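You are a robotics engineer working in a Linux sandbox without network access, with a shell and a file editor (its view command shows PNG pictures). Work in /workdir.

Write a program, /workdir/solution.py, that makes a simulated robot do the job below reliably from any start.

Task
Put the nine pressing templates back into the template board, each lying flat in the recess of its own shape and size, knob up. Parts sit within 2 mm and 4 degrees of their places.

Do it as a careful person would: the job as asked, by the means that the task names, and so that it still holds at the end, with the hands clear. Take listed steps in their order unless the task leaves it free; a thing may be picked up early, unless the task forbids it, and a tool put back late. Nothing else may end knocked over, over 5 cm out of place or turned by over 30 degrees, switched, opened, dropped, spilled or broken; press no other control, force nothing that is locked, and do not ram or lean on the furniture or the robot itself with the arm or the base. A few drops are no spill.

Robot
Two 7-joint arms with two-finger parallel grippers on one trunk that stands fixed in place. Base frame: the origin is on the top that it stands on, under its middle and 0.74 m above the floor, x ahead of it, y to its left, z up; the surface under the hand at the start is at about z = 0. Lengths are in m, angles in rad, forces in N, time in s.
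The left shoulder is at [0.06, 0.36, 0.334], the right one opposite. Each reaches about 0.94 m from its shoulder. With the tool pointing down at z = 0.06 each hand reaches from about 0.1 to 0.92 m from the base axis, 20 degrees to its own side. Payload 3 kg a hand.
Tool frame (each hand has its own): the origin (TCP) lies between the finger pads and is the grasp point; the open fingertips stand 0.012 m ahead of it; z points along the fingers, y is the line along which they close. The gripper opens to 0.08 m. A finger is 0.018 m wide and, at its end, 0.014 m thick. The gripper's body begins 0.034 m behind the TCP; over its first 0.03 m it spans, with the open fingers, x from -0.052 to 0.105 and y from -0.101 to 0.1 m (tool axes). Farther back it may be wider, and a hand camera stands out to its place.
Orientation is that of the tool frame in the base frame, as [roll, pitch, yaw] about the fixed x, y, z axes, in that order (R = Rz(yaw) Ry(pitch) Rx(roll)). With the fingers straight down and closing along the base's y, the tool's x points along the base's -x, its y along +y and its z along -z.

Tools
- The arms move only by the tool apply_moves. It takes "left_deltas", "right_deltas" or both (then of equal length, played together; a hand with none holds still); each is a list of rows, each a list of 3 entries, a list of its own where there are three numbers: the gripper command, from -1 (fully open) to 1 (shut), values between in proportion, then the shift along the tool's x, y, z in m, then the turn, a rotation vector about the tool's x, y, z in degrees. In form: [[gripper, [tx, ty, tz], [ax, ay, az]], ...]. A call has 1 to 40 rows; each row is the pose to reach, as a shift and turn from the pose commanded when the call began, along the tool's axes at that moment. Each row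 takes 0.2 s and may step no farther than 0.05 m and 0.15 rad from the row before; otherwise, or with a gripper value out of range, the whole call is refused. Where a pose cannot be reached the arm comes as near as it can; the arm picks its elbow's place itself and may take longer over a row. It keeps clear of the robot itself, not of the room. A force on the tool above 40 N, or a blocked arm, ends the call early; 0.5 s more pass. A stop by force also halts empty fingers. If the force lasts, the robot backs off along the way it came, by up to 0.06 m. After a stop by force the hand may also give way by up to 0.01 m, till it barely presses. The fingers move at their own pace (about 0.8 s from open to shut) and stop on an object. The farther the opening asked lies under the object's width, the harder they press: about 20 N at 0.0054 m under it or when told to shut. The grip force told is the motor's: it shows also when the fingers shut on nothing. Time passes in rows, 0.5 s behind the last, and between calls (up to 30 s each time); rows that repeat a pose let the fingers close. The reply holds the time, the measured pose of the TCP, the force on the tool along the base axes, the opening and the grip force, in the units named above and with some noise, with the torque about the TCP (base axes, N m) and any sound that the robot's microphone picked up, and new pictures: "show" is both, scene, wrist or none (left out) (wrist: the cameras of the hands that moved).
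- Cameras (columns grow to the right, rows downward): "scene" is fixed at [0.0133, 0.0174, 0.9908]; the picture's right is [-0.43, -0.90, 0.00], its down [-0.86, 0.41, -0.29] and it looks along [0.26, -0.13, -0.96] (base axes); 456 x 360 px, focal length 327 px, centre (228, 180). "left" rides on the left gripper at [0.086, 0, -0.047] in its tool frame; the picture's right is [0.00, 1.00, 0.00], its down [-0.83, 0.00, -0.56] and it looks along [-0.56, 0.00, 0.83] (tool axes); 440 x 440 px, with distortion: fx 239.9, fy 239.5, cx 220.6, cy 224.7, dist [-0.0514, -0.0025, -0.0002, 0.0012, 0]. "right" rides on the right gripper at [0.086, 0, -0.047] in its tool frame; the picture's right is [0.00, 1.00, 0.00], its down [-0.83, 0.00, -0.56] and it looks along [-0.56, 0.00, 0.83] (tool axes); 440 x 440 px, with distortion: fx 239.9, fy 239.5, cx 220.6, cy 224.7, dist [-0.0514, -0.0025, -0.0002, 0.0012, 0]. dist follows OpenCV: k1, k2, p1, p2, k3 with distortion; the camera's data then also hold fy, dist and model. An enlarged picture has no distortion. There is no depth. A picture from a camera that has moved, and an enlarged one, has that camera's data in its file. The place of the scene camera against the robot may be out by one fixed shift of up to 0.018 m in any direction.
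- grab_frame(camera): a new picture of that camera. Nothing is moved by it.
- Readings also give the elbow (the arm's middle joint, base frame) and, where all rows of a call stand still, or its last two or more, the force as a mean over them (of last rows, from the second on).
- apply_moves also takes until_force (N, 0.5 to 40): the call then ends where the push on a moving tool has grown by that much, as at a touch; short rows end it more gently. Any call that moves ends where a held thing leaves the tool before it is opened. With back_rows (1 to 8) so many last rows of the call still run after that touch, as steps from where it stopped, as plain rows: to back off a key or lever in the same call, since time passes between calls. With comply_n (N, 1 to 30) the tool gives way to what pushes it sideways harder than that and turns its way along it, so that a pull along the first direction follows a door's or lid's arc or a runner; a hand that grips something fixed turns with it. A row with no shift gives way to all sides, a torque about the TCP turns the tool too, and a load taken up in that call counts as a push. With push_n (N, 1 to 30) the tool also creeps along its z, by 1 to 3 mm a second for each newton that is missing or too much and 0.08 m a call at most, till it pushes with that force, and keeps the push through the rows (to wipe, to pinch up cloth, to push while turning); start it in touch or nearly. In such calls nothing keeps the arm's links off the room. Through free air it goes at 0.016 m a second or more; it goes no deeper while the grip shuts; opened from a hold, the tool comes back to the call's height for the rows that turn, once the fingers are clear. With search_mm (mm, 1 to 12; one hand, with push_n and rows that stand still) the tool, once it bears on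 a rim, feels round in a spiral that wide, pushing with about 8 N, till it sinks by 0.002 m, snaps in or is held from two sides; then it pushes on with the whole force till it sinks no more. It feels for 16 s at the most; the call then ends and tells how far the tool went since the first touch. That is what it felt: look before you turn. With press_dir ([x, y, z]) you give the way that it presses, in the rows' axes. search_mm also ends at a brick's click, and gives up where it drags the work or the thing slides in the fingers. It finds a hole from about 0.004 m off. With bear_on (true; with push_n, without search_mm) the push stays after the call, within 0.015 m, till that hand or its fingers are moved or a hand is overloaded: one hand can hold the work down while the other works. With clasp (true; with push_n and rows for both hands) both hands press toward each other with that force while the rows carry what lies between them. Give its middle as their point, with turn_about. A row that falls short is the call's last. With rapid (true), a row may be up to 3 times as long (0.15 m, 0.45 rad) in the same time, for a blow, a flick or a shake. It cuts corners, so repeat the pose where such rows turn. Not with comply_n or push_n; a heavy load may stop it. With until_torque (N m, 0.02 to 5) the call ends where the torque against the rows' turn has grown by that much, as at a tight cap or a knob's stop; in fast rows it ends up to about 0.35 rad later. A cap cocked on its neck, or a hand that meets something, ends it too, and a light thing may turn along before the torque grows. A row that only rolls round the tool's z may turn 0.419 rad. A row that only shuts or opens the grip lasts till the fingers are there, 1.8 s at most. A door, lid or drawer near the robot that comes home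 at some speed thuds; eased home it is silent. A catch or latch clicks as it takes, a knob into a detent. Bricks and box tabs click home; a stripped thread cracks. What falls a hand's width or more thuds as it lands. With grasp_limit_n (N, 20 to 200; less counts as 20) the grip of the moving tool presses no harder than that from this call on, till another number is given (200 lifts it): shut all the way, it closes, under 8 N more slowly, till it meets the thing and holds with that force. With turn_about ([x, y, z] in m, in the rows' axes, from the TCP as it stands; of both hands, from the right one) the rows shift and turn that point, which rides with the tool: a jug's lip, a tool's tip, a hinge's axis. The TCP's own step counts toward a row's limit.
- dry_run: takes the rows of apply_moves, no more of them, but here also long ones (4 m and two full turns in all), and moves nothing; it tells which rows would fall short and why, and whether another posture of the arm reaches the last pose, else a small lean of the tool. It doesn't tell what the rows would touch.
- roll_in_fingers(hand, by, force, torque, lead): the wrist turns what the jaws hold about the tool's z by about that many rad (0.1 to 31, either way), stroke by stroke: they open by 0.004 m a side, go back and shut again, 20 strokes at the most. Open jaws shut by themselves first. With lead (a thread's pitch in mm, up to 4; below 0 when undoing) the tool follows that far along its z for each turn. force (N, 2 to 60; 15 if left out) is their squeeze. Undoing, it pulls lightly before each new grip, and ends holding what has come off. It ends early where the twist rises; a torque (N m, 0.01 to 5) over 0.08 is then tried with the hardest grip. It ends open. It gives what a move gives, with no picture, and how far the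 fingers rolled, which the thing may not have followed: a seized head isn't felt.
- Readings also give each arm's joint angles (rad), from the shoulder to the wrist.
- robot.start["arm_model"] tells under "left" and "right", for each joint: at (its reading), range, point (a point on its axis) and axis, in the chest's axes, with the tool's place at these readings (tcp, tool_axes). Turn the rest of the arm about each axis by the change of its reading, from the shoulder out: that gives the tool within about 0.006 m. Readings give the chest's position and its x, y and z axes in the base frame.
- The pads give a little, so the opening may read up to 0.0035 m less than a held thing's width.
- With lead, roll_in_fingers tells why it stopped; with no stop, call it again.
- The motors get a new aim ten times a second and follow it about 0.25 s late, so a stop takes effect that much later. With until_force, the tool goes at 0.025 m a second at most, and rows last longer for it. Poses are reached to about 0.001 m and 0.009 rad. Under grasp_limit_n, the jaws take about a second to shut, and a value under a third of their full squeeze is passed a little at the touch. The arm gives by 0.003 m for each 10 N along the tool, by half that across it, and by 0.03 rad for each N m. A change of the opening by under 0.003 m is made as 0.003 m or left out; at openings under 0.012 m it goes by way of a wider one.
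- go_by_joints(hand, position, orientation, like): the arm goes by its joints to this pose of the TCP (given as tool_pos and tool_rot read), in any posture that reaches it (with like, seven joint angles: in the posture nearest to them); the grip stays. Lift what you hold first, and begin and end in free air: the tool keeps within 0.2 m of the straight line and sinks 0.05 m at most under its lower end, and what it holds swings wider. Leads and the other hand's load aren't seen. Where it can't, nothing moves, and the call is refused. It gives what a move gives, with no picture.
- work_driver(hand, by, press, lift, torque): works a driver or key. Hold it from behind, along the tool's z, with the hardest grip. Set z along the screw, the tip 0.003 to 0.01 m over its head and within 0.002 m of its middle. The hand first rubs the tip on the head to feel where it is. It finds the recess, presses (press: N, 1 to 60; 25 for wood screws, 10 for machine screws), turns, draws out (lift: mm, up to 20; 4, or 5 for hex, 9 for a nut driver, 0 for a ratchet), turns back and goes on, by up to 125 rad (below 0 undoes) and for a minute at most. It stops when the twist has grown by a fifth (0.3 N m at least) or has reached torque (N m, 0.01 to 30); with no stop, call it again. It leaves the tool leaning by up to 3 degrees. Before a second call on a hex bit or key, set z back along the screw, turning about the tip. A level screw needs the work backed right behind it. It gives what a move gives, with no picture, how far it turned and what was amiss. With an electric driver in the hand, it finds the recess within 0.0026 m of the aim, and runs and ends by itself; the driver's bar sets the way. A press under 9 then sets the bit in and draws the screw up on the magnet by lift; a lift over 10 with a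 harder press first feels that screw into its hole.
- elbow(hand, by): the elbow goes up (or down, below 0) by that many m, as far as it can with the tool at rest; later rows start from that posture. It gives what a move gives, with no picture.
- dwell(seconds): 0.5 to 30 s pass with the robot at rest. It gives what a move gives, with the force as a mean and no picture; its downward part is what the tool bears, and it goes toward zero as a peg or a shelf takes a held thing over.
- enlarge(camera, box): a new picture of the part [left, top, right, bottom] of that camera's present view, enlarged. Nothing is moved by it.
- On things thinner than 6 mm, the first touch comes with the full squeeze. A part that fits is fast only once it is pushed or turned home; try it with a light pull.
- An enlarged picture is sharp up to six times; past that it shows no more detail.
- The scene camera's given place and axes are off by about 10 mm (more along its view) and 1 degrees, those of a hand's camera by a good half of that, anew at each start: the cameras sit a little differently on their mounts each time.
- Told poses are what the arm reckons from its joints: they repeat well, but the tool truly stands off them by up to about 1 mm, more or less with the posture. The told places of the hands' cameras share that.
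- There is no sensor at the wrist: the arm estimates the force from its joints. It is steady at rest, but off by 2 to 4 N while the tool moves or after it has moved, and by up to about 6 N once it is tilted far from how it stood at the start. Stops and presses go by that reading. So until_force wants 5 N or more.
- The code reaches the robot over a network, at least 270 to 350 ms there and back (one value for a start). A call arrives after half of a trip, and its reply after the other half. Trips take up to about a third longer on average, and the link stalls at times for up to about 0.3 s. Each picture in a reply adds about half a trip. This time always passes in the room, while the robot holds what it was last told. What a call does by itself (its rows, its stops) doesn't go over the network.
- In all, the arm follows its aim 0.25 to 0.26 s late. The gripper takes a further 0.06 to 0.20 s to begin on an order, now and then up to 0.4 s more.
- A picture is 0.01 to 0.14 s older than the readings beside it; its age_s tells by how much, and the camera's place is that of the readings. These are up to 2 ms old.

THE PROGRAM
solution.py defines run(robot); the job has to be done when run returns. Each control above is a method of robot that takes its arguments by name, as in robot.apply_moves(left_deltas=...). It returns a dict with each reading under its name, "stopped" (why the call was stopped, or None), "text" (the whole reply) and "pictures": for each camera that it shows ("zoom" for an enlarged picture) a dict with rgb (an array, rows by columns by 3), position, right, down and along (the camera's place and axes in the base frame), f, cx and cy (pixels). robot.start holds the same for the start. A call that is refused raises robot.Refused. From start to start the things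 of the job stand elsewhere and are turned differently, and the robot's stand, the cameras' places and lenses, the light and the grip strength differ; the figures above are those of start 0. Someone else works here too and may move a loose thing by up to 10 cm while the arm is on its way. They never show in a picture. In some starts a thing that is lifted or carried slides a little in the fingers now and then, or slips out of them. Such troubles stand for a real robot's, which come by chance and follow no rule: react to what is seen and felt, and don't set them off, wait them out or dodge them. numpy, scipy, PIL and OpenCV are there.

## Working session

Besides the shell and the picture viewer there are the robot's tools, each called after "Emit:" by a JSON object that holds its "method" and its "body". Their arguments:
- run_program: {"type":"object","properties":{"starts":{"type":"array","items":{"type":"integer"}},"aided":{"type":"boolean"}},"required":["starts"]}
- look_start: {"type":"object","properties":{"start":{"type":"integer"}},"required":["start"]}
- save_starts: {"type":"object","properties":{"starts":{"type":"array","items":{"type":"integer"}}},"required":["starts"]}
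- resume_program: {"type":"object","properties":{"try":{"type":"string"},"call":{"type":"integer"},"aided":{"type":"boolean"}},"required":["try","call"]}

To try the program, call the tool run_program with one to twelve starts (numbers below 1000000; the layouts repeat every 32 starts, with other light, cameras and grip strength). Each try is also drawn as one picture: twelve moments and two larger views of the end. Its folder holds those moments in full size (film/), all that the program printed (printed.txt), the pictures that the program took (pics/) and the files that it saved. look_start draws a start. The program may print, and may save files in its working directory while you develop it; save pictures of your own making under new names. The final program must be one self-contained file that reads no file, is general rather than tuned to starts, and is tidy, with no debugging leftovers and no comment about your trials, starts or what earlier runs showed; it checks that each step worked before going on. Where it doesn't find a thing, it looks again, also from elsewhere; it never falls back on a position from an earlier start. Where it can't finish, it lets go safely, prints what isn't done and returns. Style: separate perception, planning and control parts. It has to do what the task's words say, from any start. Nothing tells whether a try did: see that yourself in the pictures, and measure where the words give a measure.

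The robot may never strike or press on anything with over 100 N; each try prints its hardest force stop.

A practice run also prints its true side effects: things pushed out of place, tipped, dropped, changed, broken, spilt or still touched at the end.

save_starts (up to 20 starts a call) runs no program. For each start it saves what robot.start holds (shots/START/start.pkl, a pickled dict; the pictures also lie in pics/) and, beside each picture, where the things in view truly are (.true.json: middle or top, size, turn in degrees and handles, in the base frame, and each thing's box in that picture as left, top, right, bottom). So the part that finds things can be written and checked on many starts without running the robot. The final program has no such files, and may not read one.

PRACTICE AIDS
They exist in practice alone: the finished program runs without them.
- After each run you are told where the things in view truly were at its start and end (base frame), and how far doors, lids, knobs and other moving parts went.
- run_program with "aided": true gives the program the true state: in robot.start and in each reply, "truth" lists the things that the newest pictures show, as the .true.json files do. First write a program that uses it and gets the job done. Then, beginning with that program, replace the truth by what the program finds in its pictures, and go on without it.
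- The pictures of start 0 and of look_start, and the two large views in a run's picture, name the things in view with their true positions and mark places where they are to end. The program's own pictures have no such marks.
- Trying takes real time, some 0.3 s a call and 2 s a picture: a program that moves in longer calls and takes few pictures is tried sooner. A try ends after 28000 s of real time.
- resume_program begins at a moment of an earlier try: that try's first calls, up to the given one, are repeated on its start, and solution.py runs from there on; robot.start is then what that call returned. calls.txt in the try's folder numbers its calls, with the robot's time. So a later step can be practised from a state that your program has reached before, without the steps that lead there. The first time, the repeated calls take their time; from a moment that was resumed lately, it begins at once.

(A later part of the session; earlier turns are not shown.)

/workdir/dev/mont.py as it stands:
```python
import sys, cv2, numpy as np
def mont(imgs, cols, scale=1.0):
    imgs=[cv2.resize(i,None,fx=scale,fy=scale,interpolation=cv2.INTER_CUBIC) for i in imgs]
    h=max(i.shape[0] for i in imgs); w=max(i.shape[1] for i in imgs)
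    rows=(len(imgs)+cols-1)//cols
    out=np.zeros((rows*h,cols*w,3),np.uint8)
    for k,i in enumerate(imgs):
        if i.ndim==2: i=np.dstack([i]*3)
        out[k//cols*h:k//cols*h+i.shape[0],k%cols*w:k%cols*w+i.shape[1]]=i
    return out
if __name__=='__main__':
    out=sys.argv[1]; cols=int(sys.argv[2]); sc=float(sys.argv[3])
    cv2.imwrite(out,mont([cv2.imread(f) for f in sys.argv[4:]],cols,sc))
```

View /workdir/view/a.png

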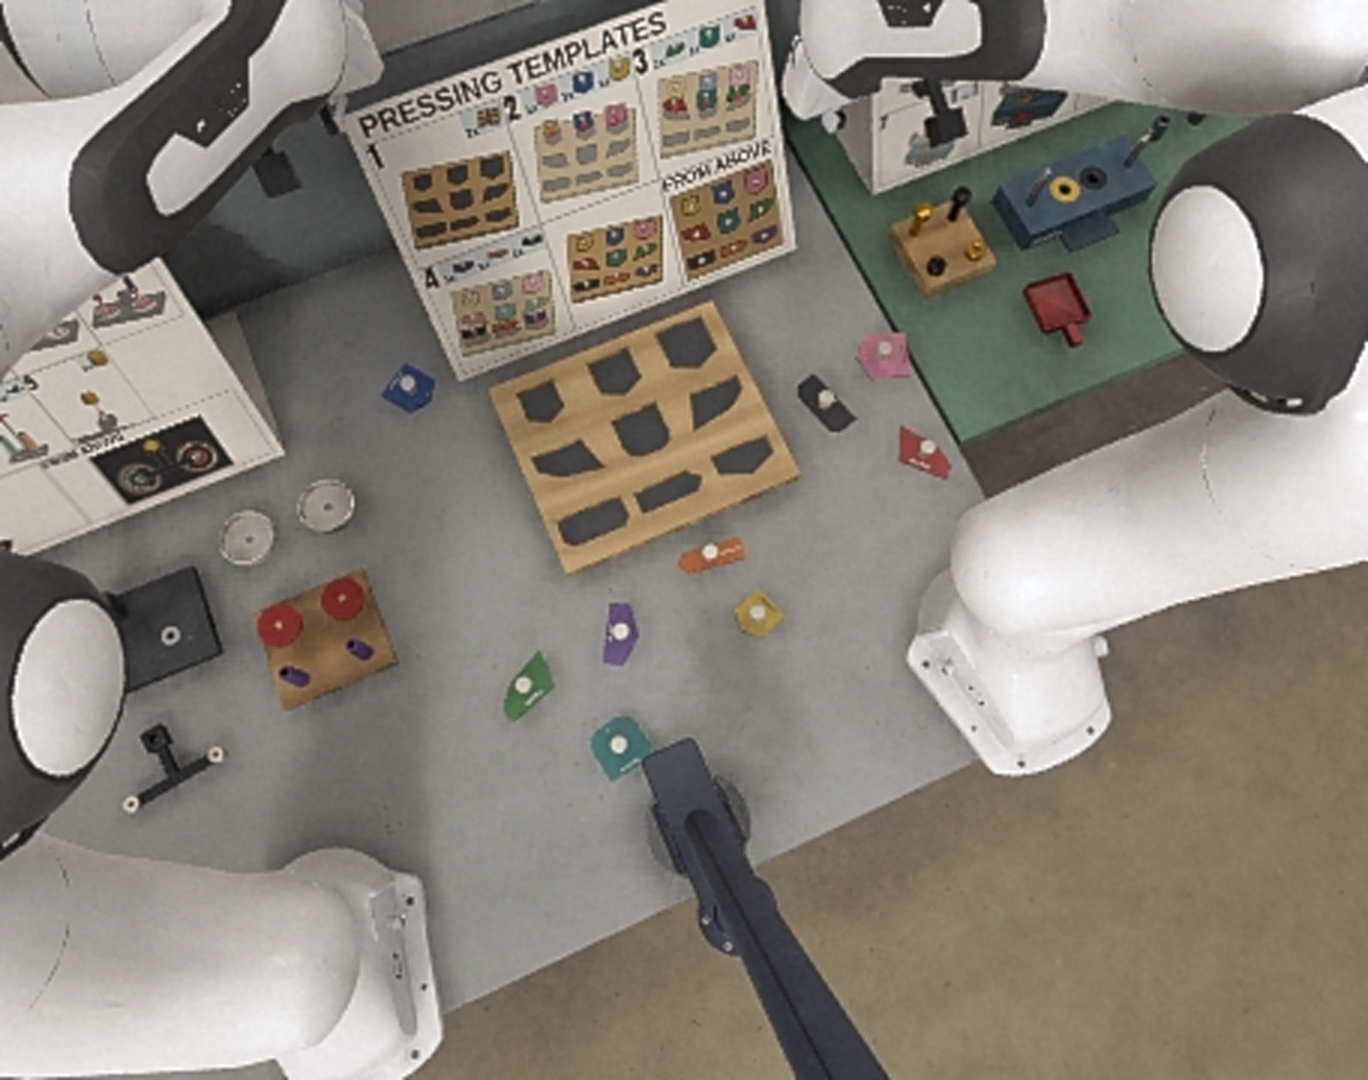

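View /workdir/view/b.png

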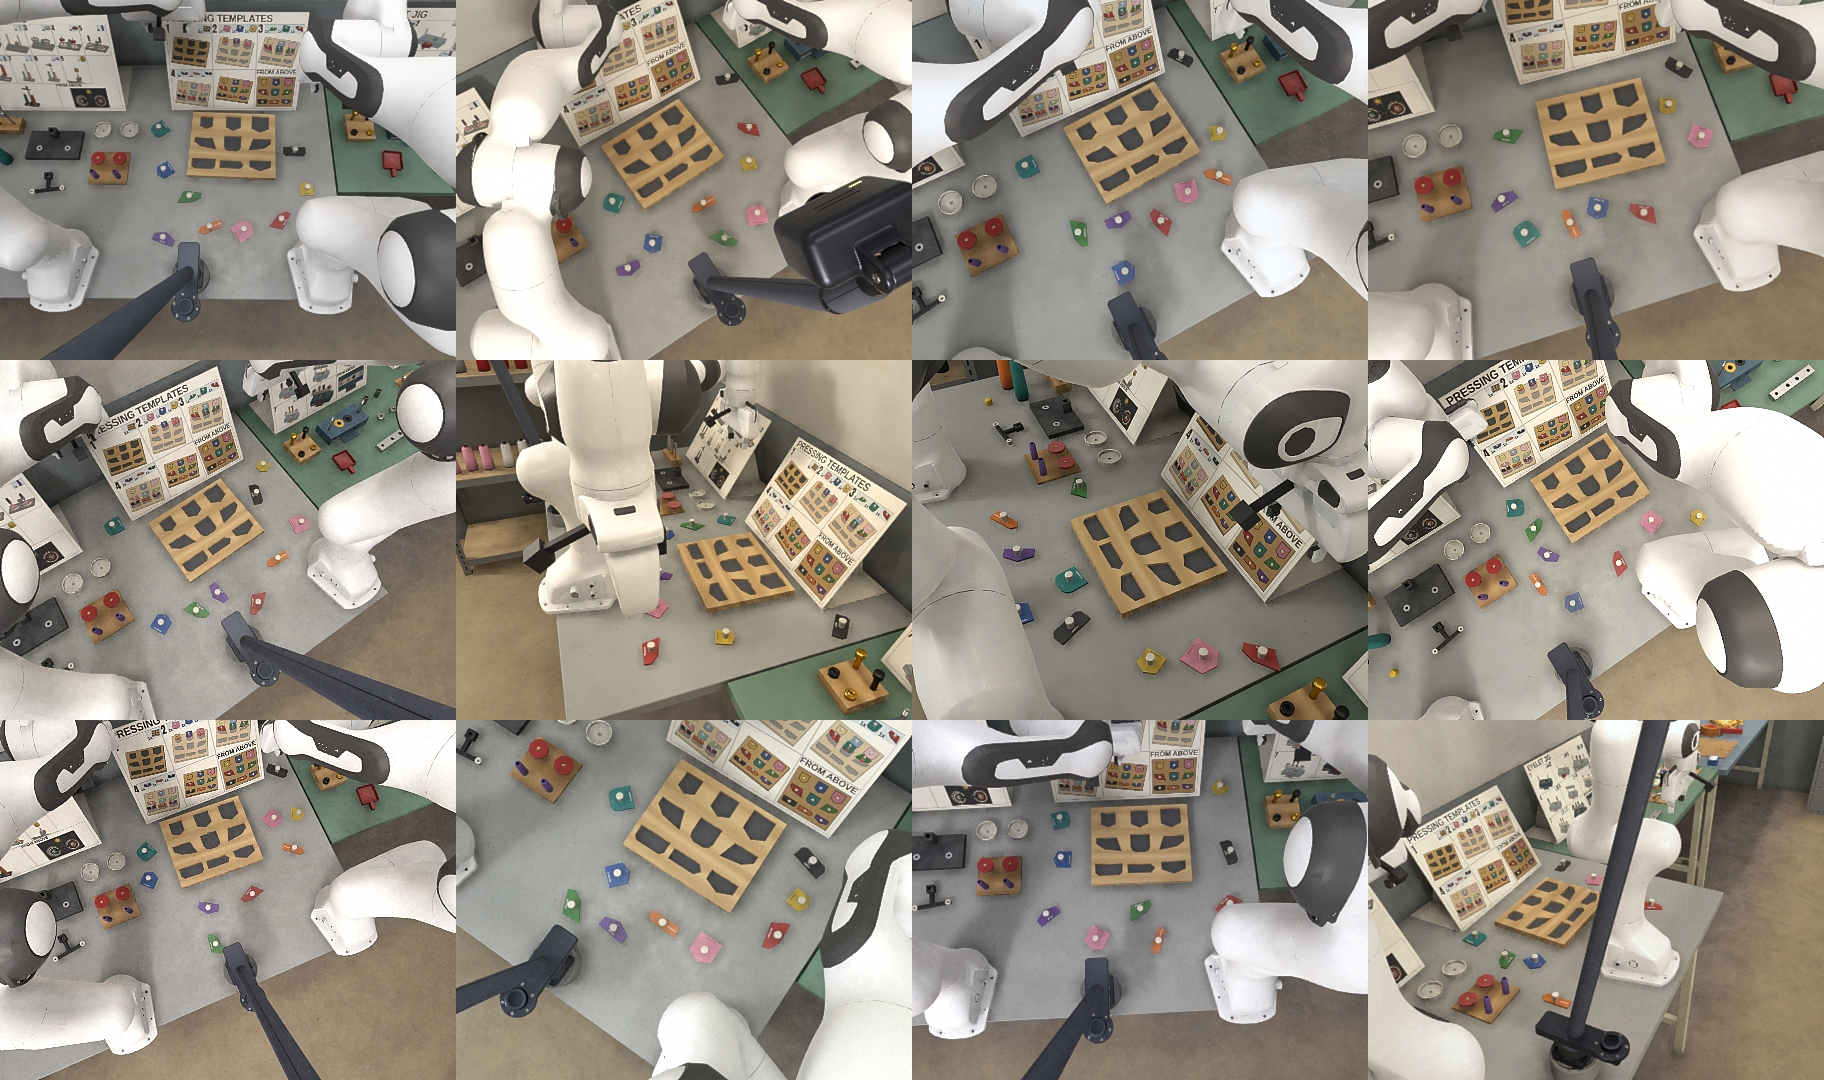

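```bash
cd /workdir; python3 dev/mont.py view/b.png 5 0.85 $(for i in $(seq 13 31); do echo shots/$i/pics/000_scene.png; done)
python3 - <<'E'
import json,numpy as np,pickle
np.set_printoptions(precision=3,suppress=True,linewidth=200)
for i in range(32):
    s=pickle.load(open(f'shots/{i}/start.pkl','rb'))
    p=s['pictures']['scene']
    print(i,p['position'],p['along'],p['f'],p['rgb'].shape,'L',s['left_tool_pos'],'R',s['right_tool_pos'],s['arm_model']['left']['point'][0],s['arm_model']['right']['point'][0],s['text'].split('chest position:')[1].split('\n')[0], s['pictures']['left']['f'], s['pictures']['right']['f'],s['pictures']['right'].get('dist'))
E
python3 -c "import matplotlib; print(matplotlib.__version__)"; pip list 2>/dev/null
```

```text
0 [0.013 0.017 0.991] [ 0.264 -0.126 -0.956] 327.4 (360, 456, 3) L [0.6183, 0.0983, 0.3492] R [0.5249, -0.419, 0.2485] [0.06, 0.36, 0.0] [0.06, -0.36, 0.0]  [-0.0001, 0.0001, 0.3341] 239.9 239.9 [-0.051 -0.003 -0.     0.001  0.   ]
1 [-0.085 -0.107  0.938] [ 0.384  0.004 -0.923] 328.9 (360, 456, 3) L [0.5843, 0.0604, 0.3126] R [0.4026, -0.352, 0.3056] [0.06, 0.36, 0.0] [0.06, -0.36, 0.0]  [-0.0, 0.0001, 0.3342] 239.9 239.9 [-0.051 -0.003 -0.     0.001  0.   ]
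2 [-0.146  0.15   1.306] [ 0.313 -0.2   -0.928] 494.5 (360, 456, 3) L [0.6501, -0.0275, 0.2403] R [0.4292, -0.4088, 0.3494] [0.06, 0.36, 0.0] [0.06, -0.36, 0.0]  [-0.0001, -0.0, 0.334] 239.9 239.9 [-0.051 -0.003 -0.     0.001  0.   ]
3 [ 0.026 -0.014  1.014] [ 0.262 -0.136 -0.955] 415.0 (360, 456, 3) L [0.5081, -0.0931, 0.3501] R [0.384, -0.4695, 0.3447] [0.06, 0.36, 0.0] [0.06, -0.36, 0.0]  [-0.0, -0.0, 0.3341] 239.9 239.9 [-0.051 -0.003 -0.     0.001  0.   ]
4 [ 0.017 -0.008  1.003] [ 0.231 -0.069 -0.97 ] 423.7 (360, 456, 3) L [0.5772, 0.0951, 0.2917] R [0.4236, -0.3493, 0.2964] [0.06, 0.36, 0.0] [0.06, -0.36, 0.0]  [-0.0002, 0.0001, 0.3341] 239.9 239.9 [-0.051 -0.003 -0.     0.001  0.   ]
5 [-0.073  0.075  0.987] [ 0.322 -0.213 -0.923] 345.7 (360, 456, 3) L [0.6078, 0.1023, 0.2763] R [0.4822, -0.4204, 0.2755] [0.06, 0.36, 0.0] [0.06, -0.36, 0.0]  [0.0001, 0.0001, 0.3339] 239.9 239.9 [-0.051 -0.003 -0.     0.001  0.   ]
6 [ 0.018 -1.161  0.677] [ 0.252  0.781 -0.571] 397.7 (360, 456, 3) L [0.5456, -0.1055, 0.2404] R [0.0691, -0.7797, 0.3452] [0.06, 0.36, 0.0] [0.06, -0.36, 0.0]  [-0.0, 0.0, 0.334] 239.9 239.9 [-0.051 -0.003 -0.     0.001  0.   ]
7 [ 0.109 -0.703  0.794] [ 0.289  0.614 -0.735] 494.5 (360, 456, 3) L [0.627, 0.0894, 0.2415] R [0.495, -0.3666, 0.2851] [0.06, 0.36, 0.0] [0.06, -0.36, 0.0]  [0.0001, -0.0001, 0.334] 239.9 239.9 [-0.051 -0.003 -0.     0.001  0.   ]
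8 [ 0.124 -0.16   0.985] [ 0.147 -0.094 -0.985] 335.7 (360, 456, 3) L [0.5562, -0.0638, 0.2725] R [0.3811, -0.4873, 0.2446] [0.06, 0.36, 0.0] [0.06, -0.36, 0.0]  [0.0001, 0.0001, 0.3341] 239.9 239.9 [-0.051 -0.003 -0.     0.001  0.   ]
9 [0.043 0.034 1.063] [ 0.175 -0.079 -0.981] 340.5 (360, 456, 3) L [0.6171, 0.1658, 0.2751] R [0.4501, -0.3325, 0.3065] [0.06, 0.36, 0.0] [0.06, -0.36, 0.0]  [-0.0002, 0.0, 0.3339] 239.9 239.9 [-0.051 -0.003 -0.     0.001  0.   ]
10 [ 0.145 -0.214  1.009] [ 0.117  0.08  -0.99 ] 470.0 (360, 456, 3) L [0.562, -0.0122, 0.2894] R [0.4357, -0.4618, 0.2443] [0.06, 0.36, 0.0] [0.06, -0.36, 0.0]  [-0.0001, -0.0001, 0.3339] 239.9 239.9 [-0.051 -0.003 -0.     0.001  0.   ]
11 [-0.038 -0.12   1.027] [ 0.254 -0.01  -0.967] 386.5 (360, 456, 3) L [0.4844, -0.0274, 0.2725] R [0.5089, -0.4415, 0.2841] [0.06, 0.36, 0.0] [0.06, -0.36, 0.0]  [0.0, -0.0001, 0.334] 239.9 239.9 [-0.051 -0.003 -0.     0.001  0.   ]
12 [-0.356  0.569  0.852] [ 0.365 -0.748 -0.554] 494.5 (360, 456, 3) L [0.4849, -0.015, 0.2776] R [0.0688, -0.7798, 0.2673] [0.06, 0.36, 0.0] [0.06, -0.36, 0.0]  [-0.0002, 0.0001, 0.334] 239.9 239.9 [-0.051 -0.003 -0.     0.001  0.   ]
13 [-0.039  0.209  1.331] [ 0.211 -0.206 -0.956] 489.0 (360, 456, 3) L [0.5533, 0.0859, 0.3205] R [0.5183, -0.4265, 0.3197] [0.06, 0.36, 0.0] [0.06, -0.36, 0.0]  [0.0, -0.0, 0.334] 239.9 239.9 [-0.051 -0.003 -0.     0.001  0.   ]
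14 [ 0.143 -0.11   1.003] [ 0.121 -0.066 -0.991] 363.3 (360, 456, 3) L [0.5447, -0.0064, 0.2526] R [0.4036, -0.4003, 0.3351] [0.06, 0.36, 0.0] [0.06, -0.36, 0.0]  [-0.0001, 0.0, 0.3339] 239.9 239.9 [-0.051 -0.003 -0.     0.001  0.   ]
15 [ 0.149 -0.926  0.485] [ 0.298  0.859 -0.416] 494.5 (360, 456, 3) L [0.6374, 0.013, 0.3036] R [0.4772, -0.5104, 0.3296] [0.06, 0.36, 0.0] [0.06, -0.36, 0.0]  [0.0001, -0.0, 0.3339] 239.9 239.9 [-0.051 -0.003 -0.     0.001  0.   ]
16 [-0.001  0.007  1.016] [ 0.304 -0.098 -0.948] 345.1 (360, 456, 3) L [0.6633, 0.1439, 0.2681] R [0.58, -0.3488, 0.2797] [0.06, 0.36, 0.0] [0.06, -0.36, 0.0]  [-0.0003, -0.0, 0.3339] 239.9 239.9 [-0.051 -0.003 -0.     0.001  0.   ]
17 [ 0.126 -0.09   1.041] [ 0.074 -0.018 -0.997] 333.8 (360, 456, 3) L [0.615, 0.0263, 0.3311] R [0.4754, -0.4746, 0.2998] [0.06, 0.36, 0.0] [0.06, -0.36, 0.0]  [0.0001, 0.0, 0.3341] 239.9 239.9 [-0.051 -0.003 -0.     0.001  0.   ]
18 [ 0.022 -0.011  0.994] [ 0.244 -0.049 -0.969] 324.7 (360, 456, 3) L [0.531, 0.0026, 0.2776] R [0.4632, -0.3805, 0.2932] [0.06, 0.36, 0.0] [0.06, -0.36, 0.0]  [-0.0, -0.0001, 0.334] 239.9 239.9 [-0.051 -0.003 -0.     0.001  0.   ]
19 [-0.019 -0.023  0.964] [ 0.361 -0.093 -0.928] 356.2 (360, 456, 3) L [0.5525, 0.1236, 0.2504] R [0.5841, -0.3315, 0.2928] [0.06, 0.36, 0.0] [0.06, -0.36, 0.0]  [0.0, 0.0001, 0.3339] 239.9 239.9 [-0.051 -0.003 -0.     0.001  0.   ]
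20 [0.104 0.141 1.014] [ 0.189 -0.332 -0.924] 357.1 (360, 456, 3) L [0.6453, 0.124, 0.3354] R [0.5354, -0.393, 0.3395] [0.06, 0.36, 0.0] [0.06, -0.36, 0.0]  [-0.0002, 0.0001, 0.334] 239.9 239.9 [-0.051 -0.003 -0.     0.001  0.   ]
21 [0.016 0.122 1.284] [ 0.243 -0.195 -0.95 ] 494.5 (360, 456, 3) L [0.6605, 0.0322, 0.2905] R [0.441, -0.2953, 0.2407] [0.06, 0.36, 0.0] [0.06, -0.36, 0.0]  [-0.0, -0.0001, 0.3342] 239.9 239.9 [-0.051 -0.003 -0.     0.001  0.   ]
22 [ 0.041 -0.111  1.054] [ 0.206  0.005 -0.979] 404.3 (360, 456, 3) L [0.5306, 0.0773, 0.301] R [0.5075, -0.4325, 0.3177] [0.06, 0.36, 0.0] [0.06, -0.36, 0.0]  [0.0001, 0.0001, 0.3341] 239.9 239.9 [-0.051 -0.003 -0.     0.001  0.   ]
23 [ 0.144 -0.212  0.987] [ 0.131  0.01  -0.991] 402.5 (360, 456, 3) L [0.6038, -0.0275, 0.2786] R [0.3396, -0.4645, 0.2935] [0.06, 0.36, 0.0] [0.06, -0.36, 0.0]  [-0.0001, -0.0001, 0.3339] 239.9 239.9 [-0.051 -0.003 -0.     0.001  0.   ]
24 [ 0.087 -0.217  1.   ] [ 0.122  0.075 -0.99 ] 408.3 (360, 456, 3) L [0.5567, -0.0567, 0.2837] R [0.4208, -0.5191, 0.3353] [0.06, 0.36, 0.0] [0.06, -0.36, 0.0]  [0.0001, -0.0001, 0.3341] 239.9 239.9 [-0.051 -0.003 -0.     0.001  0.   ]
25 [ 0.099 -0.047  1.037] [ 0.148 -0.134 -0.98 ] 424.1 (360, 456, 3) L [0.6308, 0.0242, 0.2635] R [0.4089, -0.4742, 0.2937] [0.06, 0.36, 0.0] [0.06, -0.36, 0.0]  [0.0, -0.0001, 0.3341] 239.9 239.9 [-0.051 -0.003 -0.     0.001  0.   ]
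26 [0.059 0.075 1.019] [ 0.244 -0.266 -0.932] 457.3 (360, 456, 3) L [0.5899, 0.079, 0.2933] R [0.448, -0.4699, 0.266] [0.06, 0.36, 0.0] [0.06, -0.36, 0.0]  [0.0002, 0.0, 0.334] 239.9 239.9 [-0.051 -0.003 -0.     0.001  0.   ]
27 [0.031 0.079 1.017] [ 0.104 -0.253 -0.962] 472.5 (360, 456, 3) L [0.4853, 0.0063, 0.333] R [0.4011, -0.3306, 0.3002] [0.06, 0.36, 0.0] [0.06, -0.36, 0.0]  [0.0, 0.0, 0.334] 239.9 239.9 [-0.051 -0.003 -0.     0.001  0.   ]
28 [0.004 0.135 0.971] [ 0.289 -0.307 -0.907] 353.2 (360, 456, 3) L [0.5176, 0.1791, 0.2706] R [0.5832, -0.2731, 0.342] [0.06, 0.36, 0.0] [0.06, -0.36, 0.0]  [-0.0001, 0.0, 0.3339] 239.9 239.9 [-0.051 -0.003 -0.     0.001  0.   ]
29 [ 0.117 -0.243  1.042] [ 0.175 -0.06  -0.983] 458.7 (360, 456, 3) L [0.5568, -0.058, 0.3089] R [0.0682, -0.7797, 0.2561] [0.06, 0.36, 0.0] [0.06, -0.36, 0.0]  [0.0, -0.0001, 0.3339] 239.9 239.9 [-0.051 -0.003 -0.     0.001  0.   ]
30 [ 0.008 -0.077  0.932] [ 0.306 -0.042 -0.951] 357.3 (360, 456, 3) L [0.558, -0.0466, 0.339] R [0.4098, -0.3736, 0.3173] [0.06, 0.36, 0.0] [0.06, -0.36, 0.0]  [0.0001, -0.0001, 0.3341] 239.9 239.9 [-0.051 -0.003 -0.     0.001  0.   ]
31 [-0.017  0.01   0.947] [ 0.361 -0.239 -0.901] 388.5 (360, 456, 3) L [0.4841, 0.0281, 0.2436] R [0.4522, -0.4309, 0.3501] [0.06, 0.36, 0.0] [0.06, -0.36, 0.0]  [0.0001, 0.0, 0.3338] 239.9 239.9 [-0.051 -0.003 -0.     0.001  0.   ]Traceback (most recent call last):
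  File "<string>", line 1, in <module>
    import matplotlib; print(matplotlib.__version__)
    ^^^^^^^^^^^^^^^^^
ModuleNotFoundError: No module named 'matplotlib'
```

View /workdir/view/b.png

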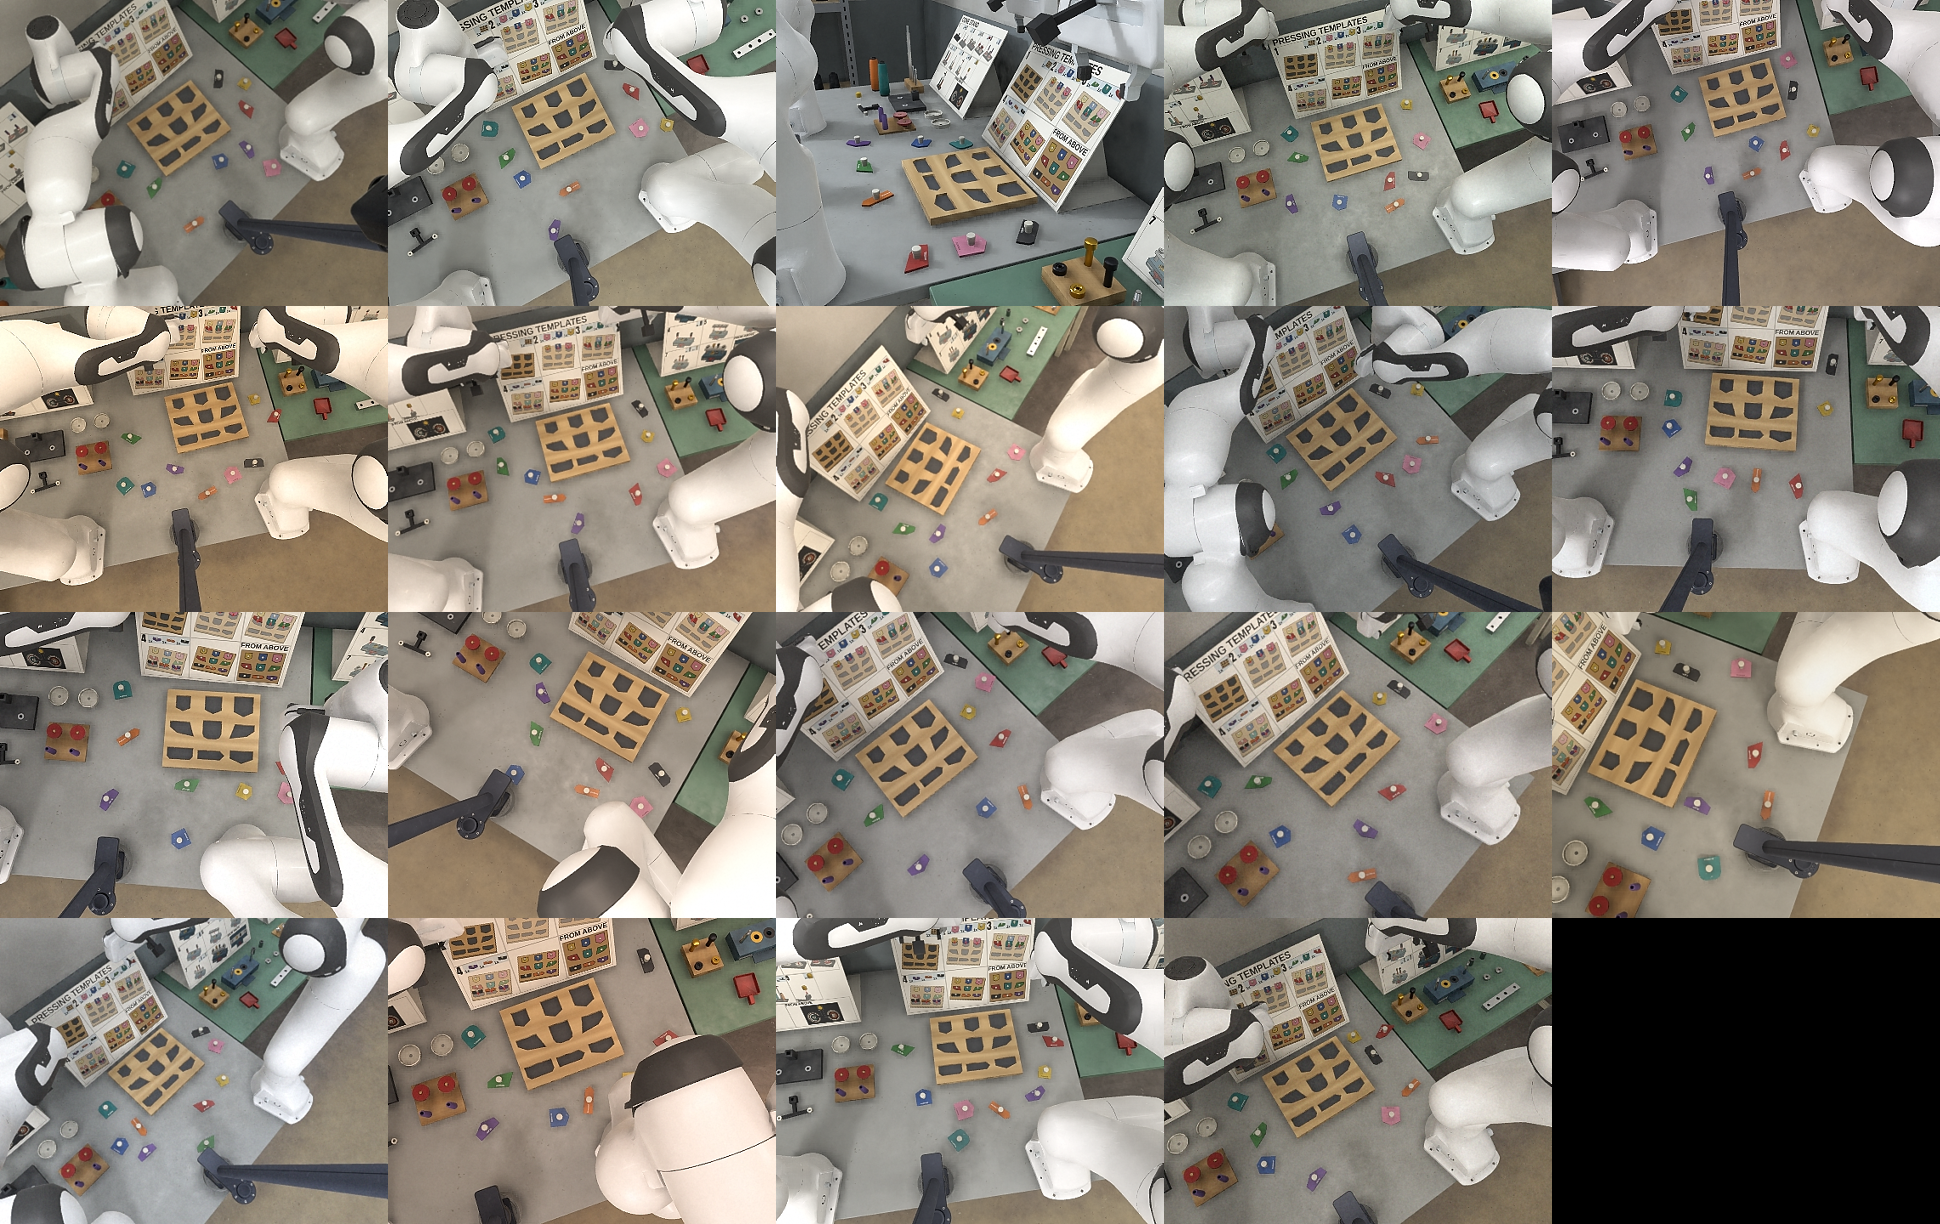

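```bash
cd /workdir; cat > dev/layouts.py <<'E'
import json,numpy as np,cv2,sys
sys.path.insert(0,'dev')
from mont import mont
COL={'cuff':(40,40,40),'placket':(30,120,240),'flap':(170,60,120),'red':(40,40,210),'round':(150,150,20),'green':(50,160,50),'small':(30,200,220),'medium':(200,90,30),'large':(180,130,240)}
def things(i):
    seen={}
    for c in ['scene','left','right']:
        for t in json.load(open(f'shots/{i}/pics/000_{c}.true.json'))['things']: seen.setdefault(t['name'],t)
    return seen
if __name__=='__main__':
  ims=[]
  S=330
  for i in range(32):
    im=np.full((300,440,3),255,np.uint8)
    P=lambda x,y:(int((0.48-y)*S),int((0.78-x)*S))
    for y in(0.36,-0.36): cv2.circle(im,P(0.06,y),int(0.08*S),(150,150,150),-1)
    cv2.circle(im,P(0,0),4,(0,0,0),-1)
    for n,t in things(i).items():
        a=np.radians(t['yaw']);R=np.array([[np.cos(a),-np.sin(a)],[np.sin(a),np.cos(a)]])
        c=np.array([[1,1],[1,-1],[-1,-1],[-1,1]])*np.array(t['size'][:2])/2@R.T+t['centre'][:2]
        pts=np.array([P(*q) for q in c])
        if n.endswith('template'): cv2.fillPoly(im,[pts],COL[n.split()[0]])
        else: cv2.polylines(im,[pts],True,(0,0,255) if t['foot_top_z'][1]>0.04 else (0,0,0))
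    cv2.putText(im,str(i),(5,25),0,0.8,(0,0,0),2); cv2.rectangle(im,(0,0),(439,299),(0,0,0))
    ims.append(im)
  cv2.imwrite('view/a.png',mont(ims[:16],4));cv2.imwrite('view/b.png',mont(ims[16:],4))
E
python3 dev/layouts.py
cat > dev/explore_base.py <<'E'
import numpy as np, pickle, math
from scipy.spatial.transform import Rotation as Rot
def pose(rd,h):
    return Rot.from_euler('xyz',rd[h+'_tool_rot']).as_matrix(), np.array(rd[h+'_tool_pos'],float)
def down(yaw,tilt=0.0):
    R=np.array([[-1,0,0],[0,1,0],[0,0,-1.]])
    return Rot.from_euler('z',yaw).as_matrix()@R@Rot.from_euler('y',tilt).as_matrix()
class X:
    def __init__(s,robot):
        s.r=robot; s.rd=robot.start; s.log=[]; s.g={'left':-1,'right':-1}
    def move(s,h,R,p,step=0.04,**kw):
        R0,p0=pose(s.rd,h)
        d=R0.T@(np.array(p)-p0); w=Rot.from_matrix(R0.T@R).as_rotvec()
        n=max(1,int(math.ceil(max(np.linalg.norm(d)/step,np.linalg.norm(w)/0.14))))
        rows=[[s.g[h],list(d*k/n),list(np.degrees(w*k/n))] for k in range(1,n+1)]
        s.rd=s.r.apply_moves(**{h+'_deltas':rows},show='none',**kw)
        R1,p1=pose(s.rd,h)
        print('move',h,np.round(p,4),'err',np.round((p1-p)*1000,1),np.round(np.degrees(Rot.from_matrix(R.T@R1).as_rotvec()),2),s.rd['stopped'],s.rd[h+'_joint angles'],s.rd[h+'_force'],s.rd['time_s'])
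    def grip(s,h,g):
        s.g[h]=g
        s.rd=s.r.apply_moves(**{h+'_deltas':[[g,[0,0,0],[0,0,0]]]},show='none')
        print('grip',g,s.rd[h+'_gripper_width'],s.rd[h+'_gripper_force'],s.rd['time_s'])
    def pic(s,cam,tag,box=None):
        r=s.r.grab_frame(camera=cam) if box is None else s.r.enlarge(camera=cam,box=box)
        p=r['pictures'][cam if box is None else 'zoom']
        s.log.append(dict(tag=tag,cam=cam,box=box,pic=p,rd={k:v for k,v in s.rd.items() if k!='pictures'},reply={k:v for k,v in r.items() if k!='pictures'}))
        return p
    def save(s):
        pickle.dump(s.log,open('log.pkl','wb'))
E
cat dev/explore_base.py > solution.py; cat >> solution.py <<'E'
def run(robot):
    import time,os
    print(os.getcwd(), [a for a in dir(robot) if not a.startswith('_')])
    x=X(robot)
    t0=time.time()
    x.move('left',down(0),[0.40,0.40,0.35])
    x.move('right',down(0),[0.42,-0.115,0.25])
    print(x.rd['text'])
    x.pic('right','a')
    print(x.log[-1]['reply'])
    x.move('right',down(0,0.594),[0.445,-0.115,0.17])
    x.pic('right','top')
    p=x.pic('right','topz',[60,60,380,380])
    print(x.log[-1]['reply'],{k:(v if k!='rgb' else v.shape) for k,v in p.items()})
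    p=x.pic('right','topz2',[180,180,260,260])
    print({k:(v if k!='rgb' else v.shape) for k,v in p.items()})
    p=x.pic('right','topz3',[100,180,340,260])
    print({k:(v if k!='rgb' else v.shape) for k,v in p.items()})
    x.move('right',down(0),[0.33,-0.115,0.06])
    x.pic('right','low')
    x.pic('right','lowz',[160,200,280,320])
    x.move('right',down(0),[0.245,-0.125,0.06])
    x.grip('right',0)
    x.move('right',down(0),[0.245,-0.125,0.024])
    x.pic('right','tpl')
    x.pic('right','tplz',[120,200,320,400])
    x.pic('scene','scene')
    p=x.pic('scene','scenez',[150,80,330,260])
    print({k:(v if k!='rgb' else v.shape) for k,v in p.items()})
    x.move('right',down(0),[0.245,-0.125,0.2])
    r=robot.dry_run(right_deltas=[[0,[0.1,0,0],[0,0,0]],[0,[0.2,0,0.15],[0,0,0]],[0,[0.25,0.12,0.15],[0,0,0]],[0,[0.1,0.0,0.0],[0,0,170]]])
    print(r)
    print(time.time()-t0)
    x.save()
E
```

```text
(no output)
```

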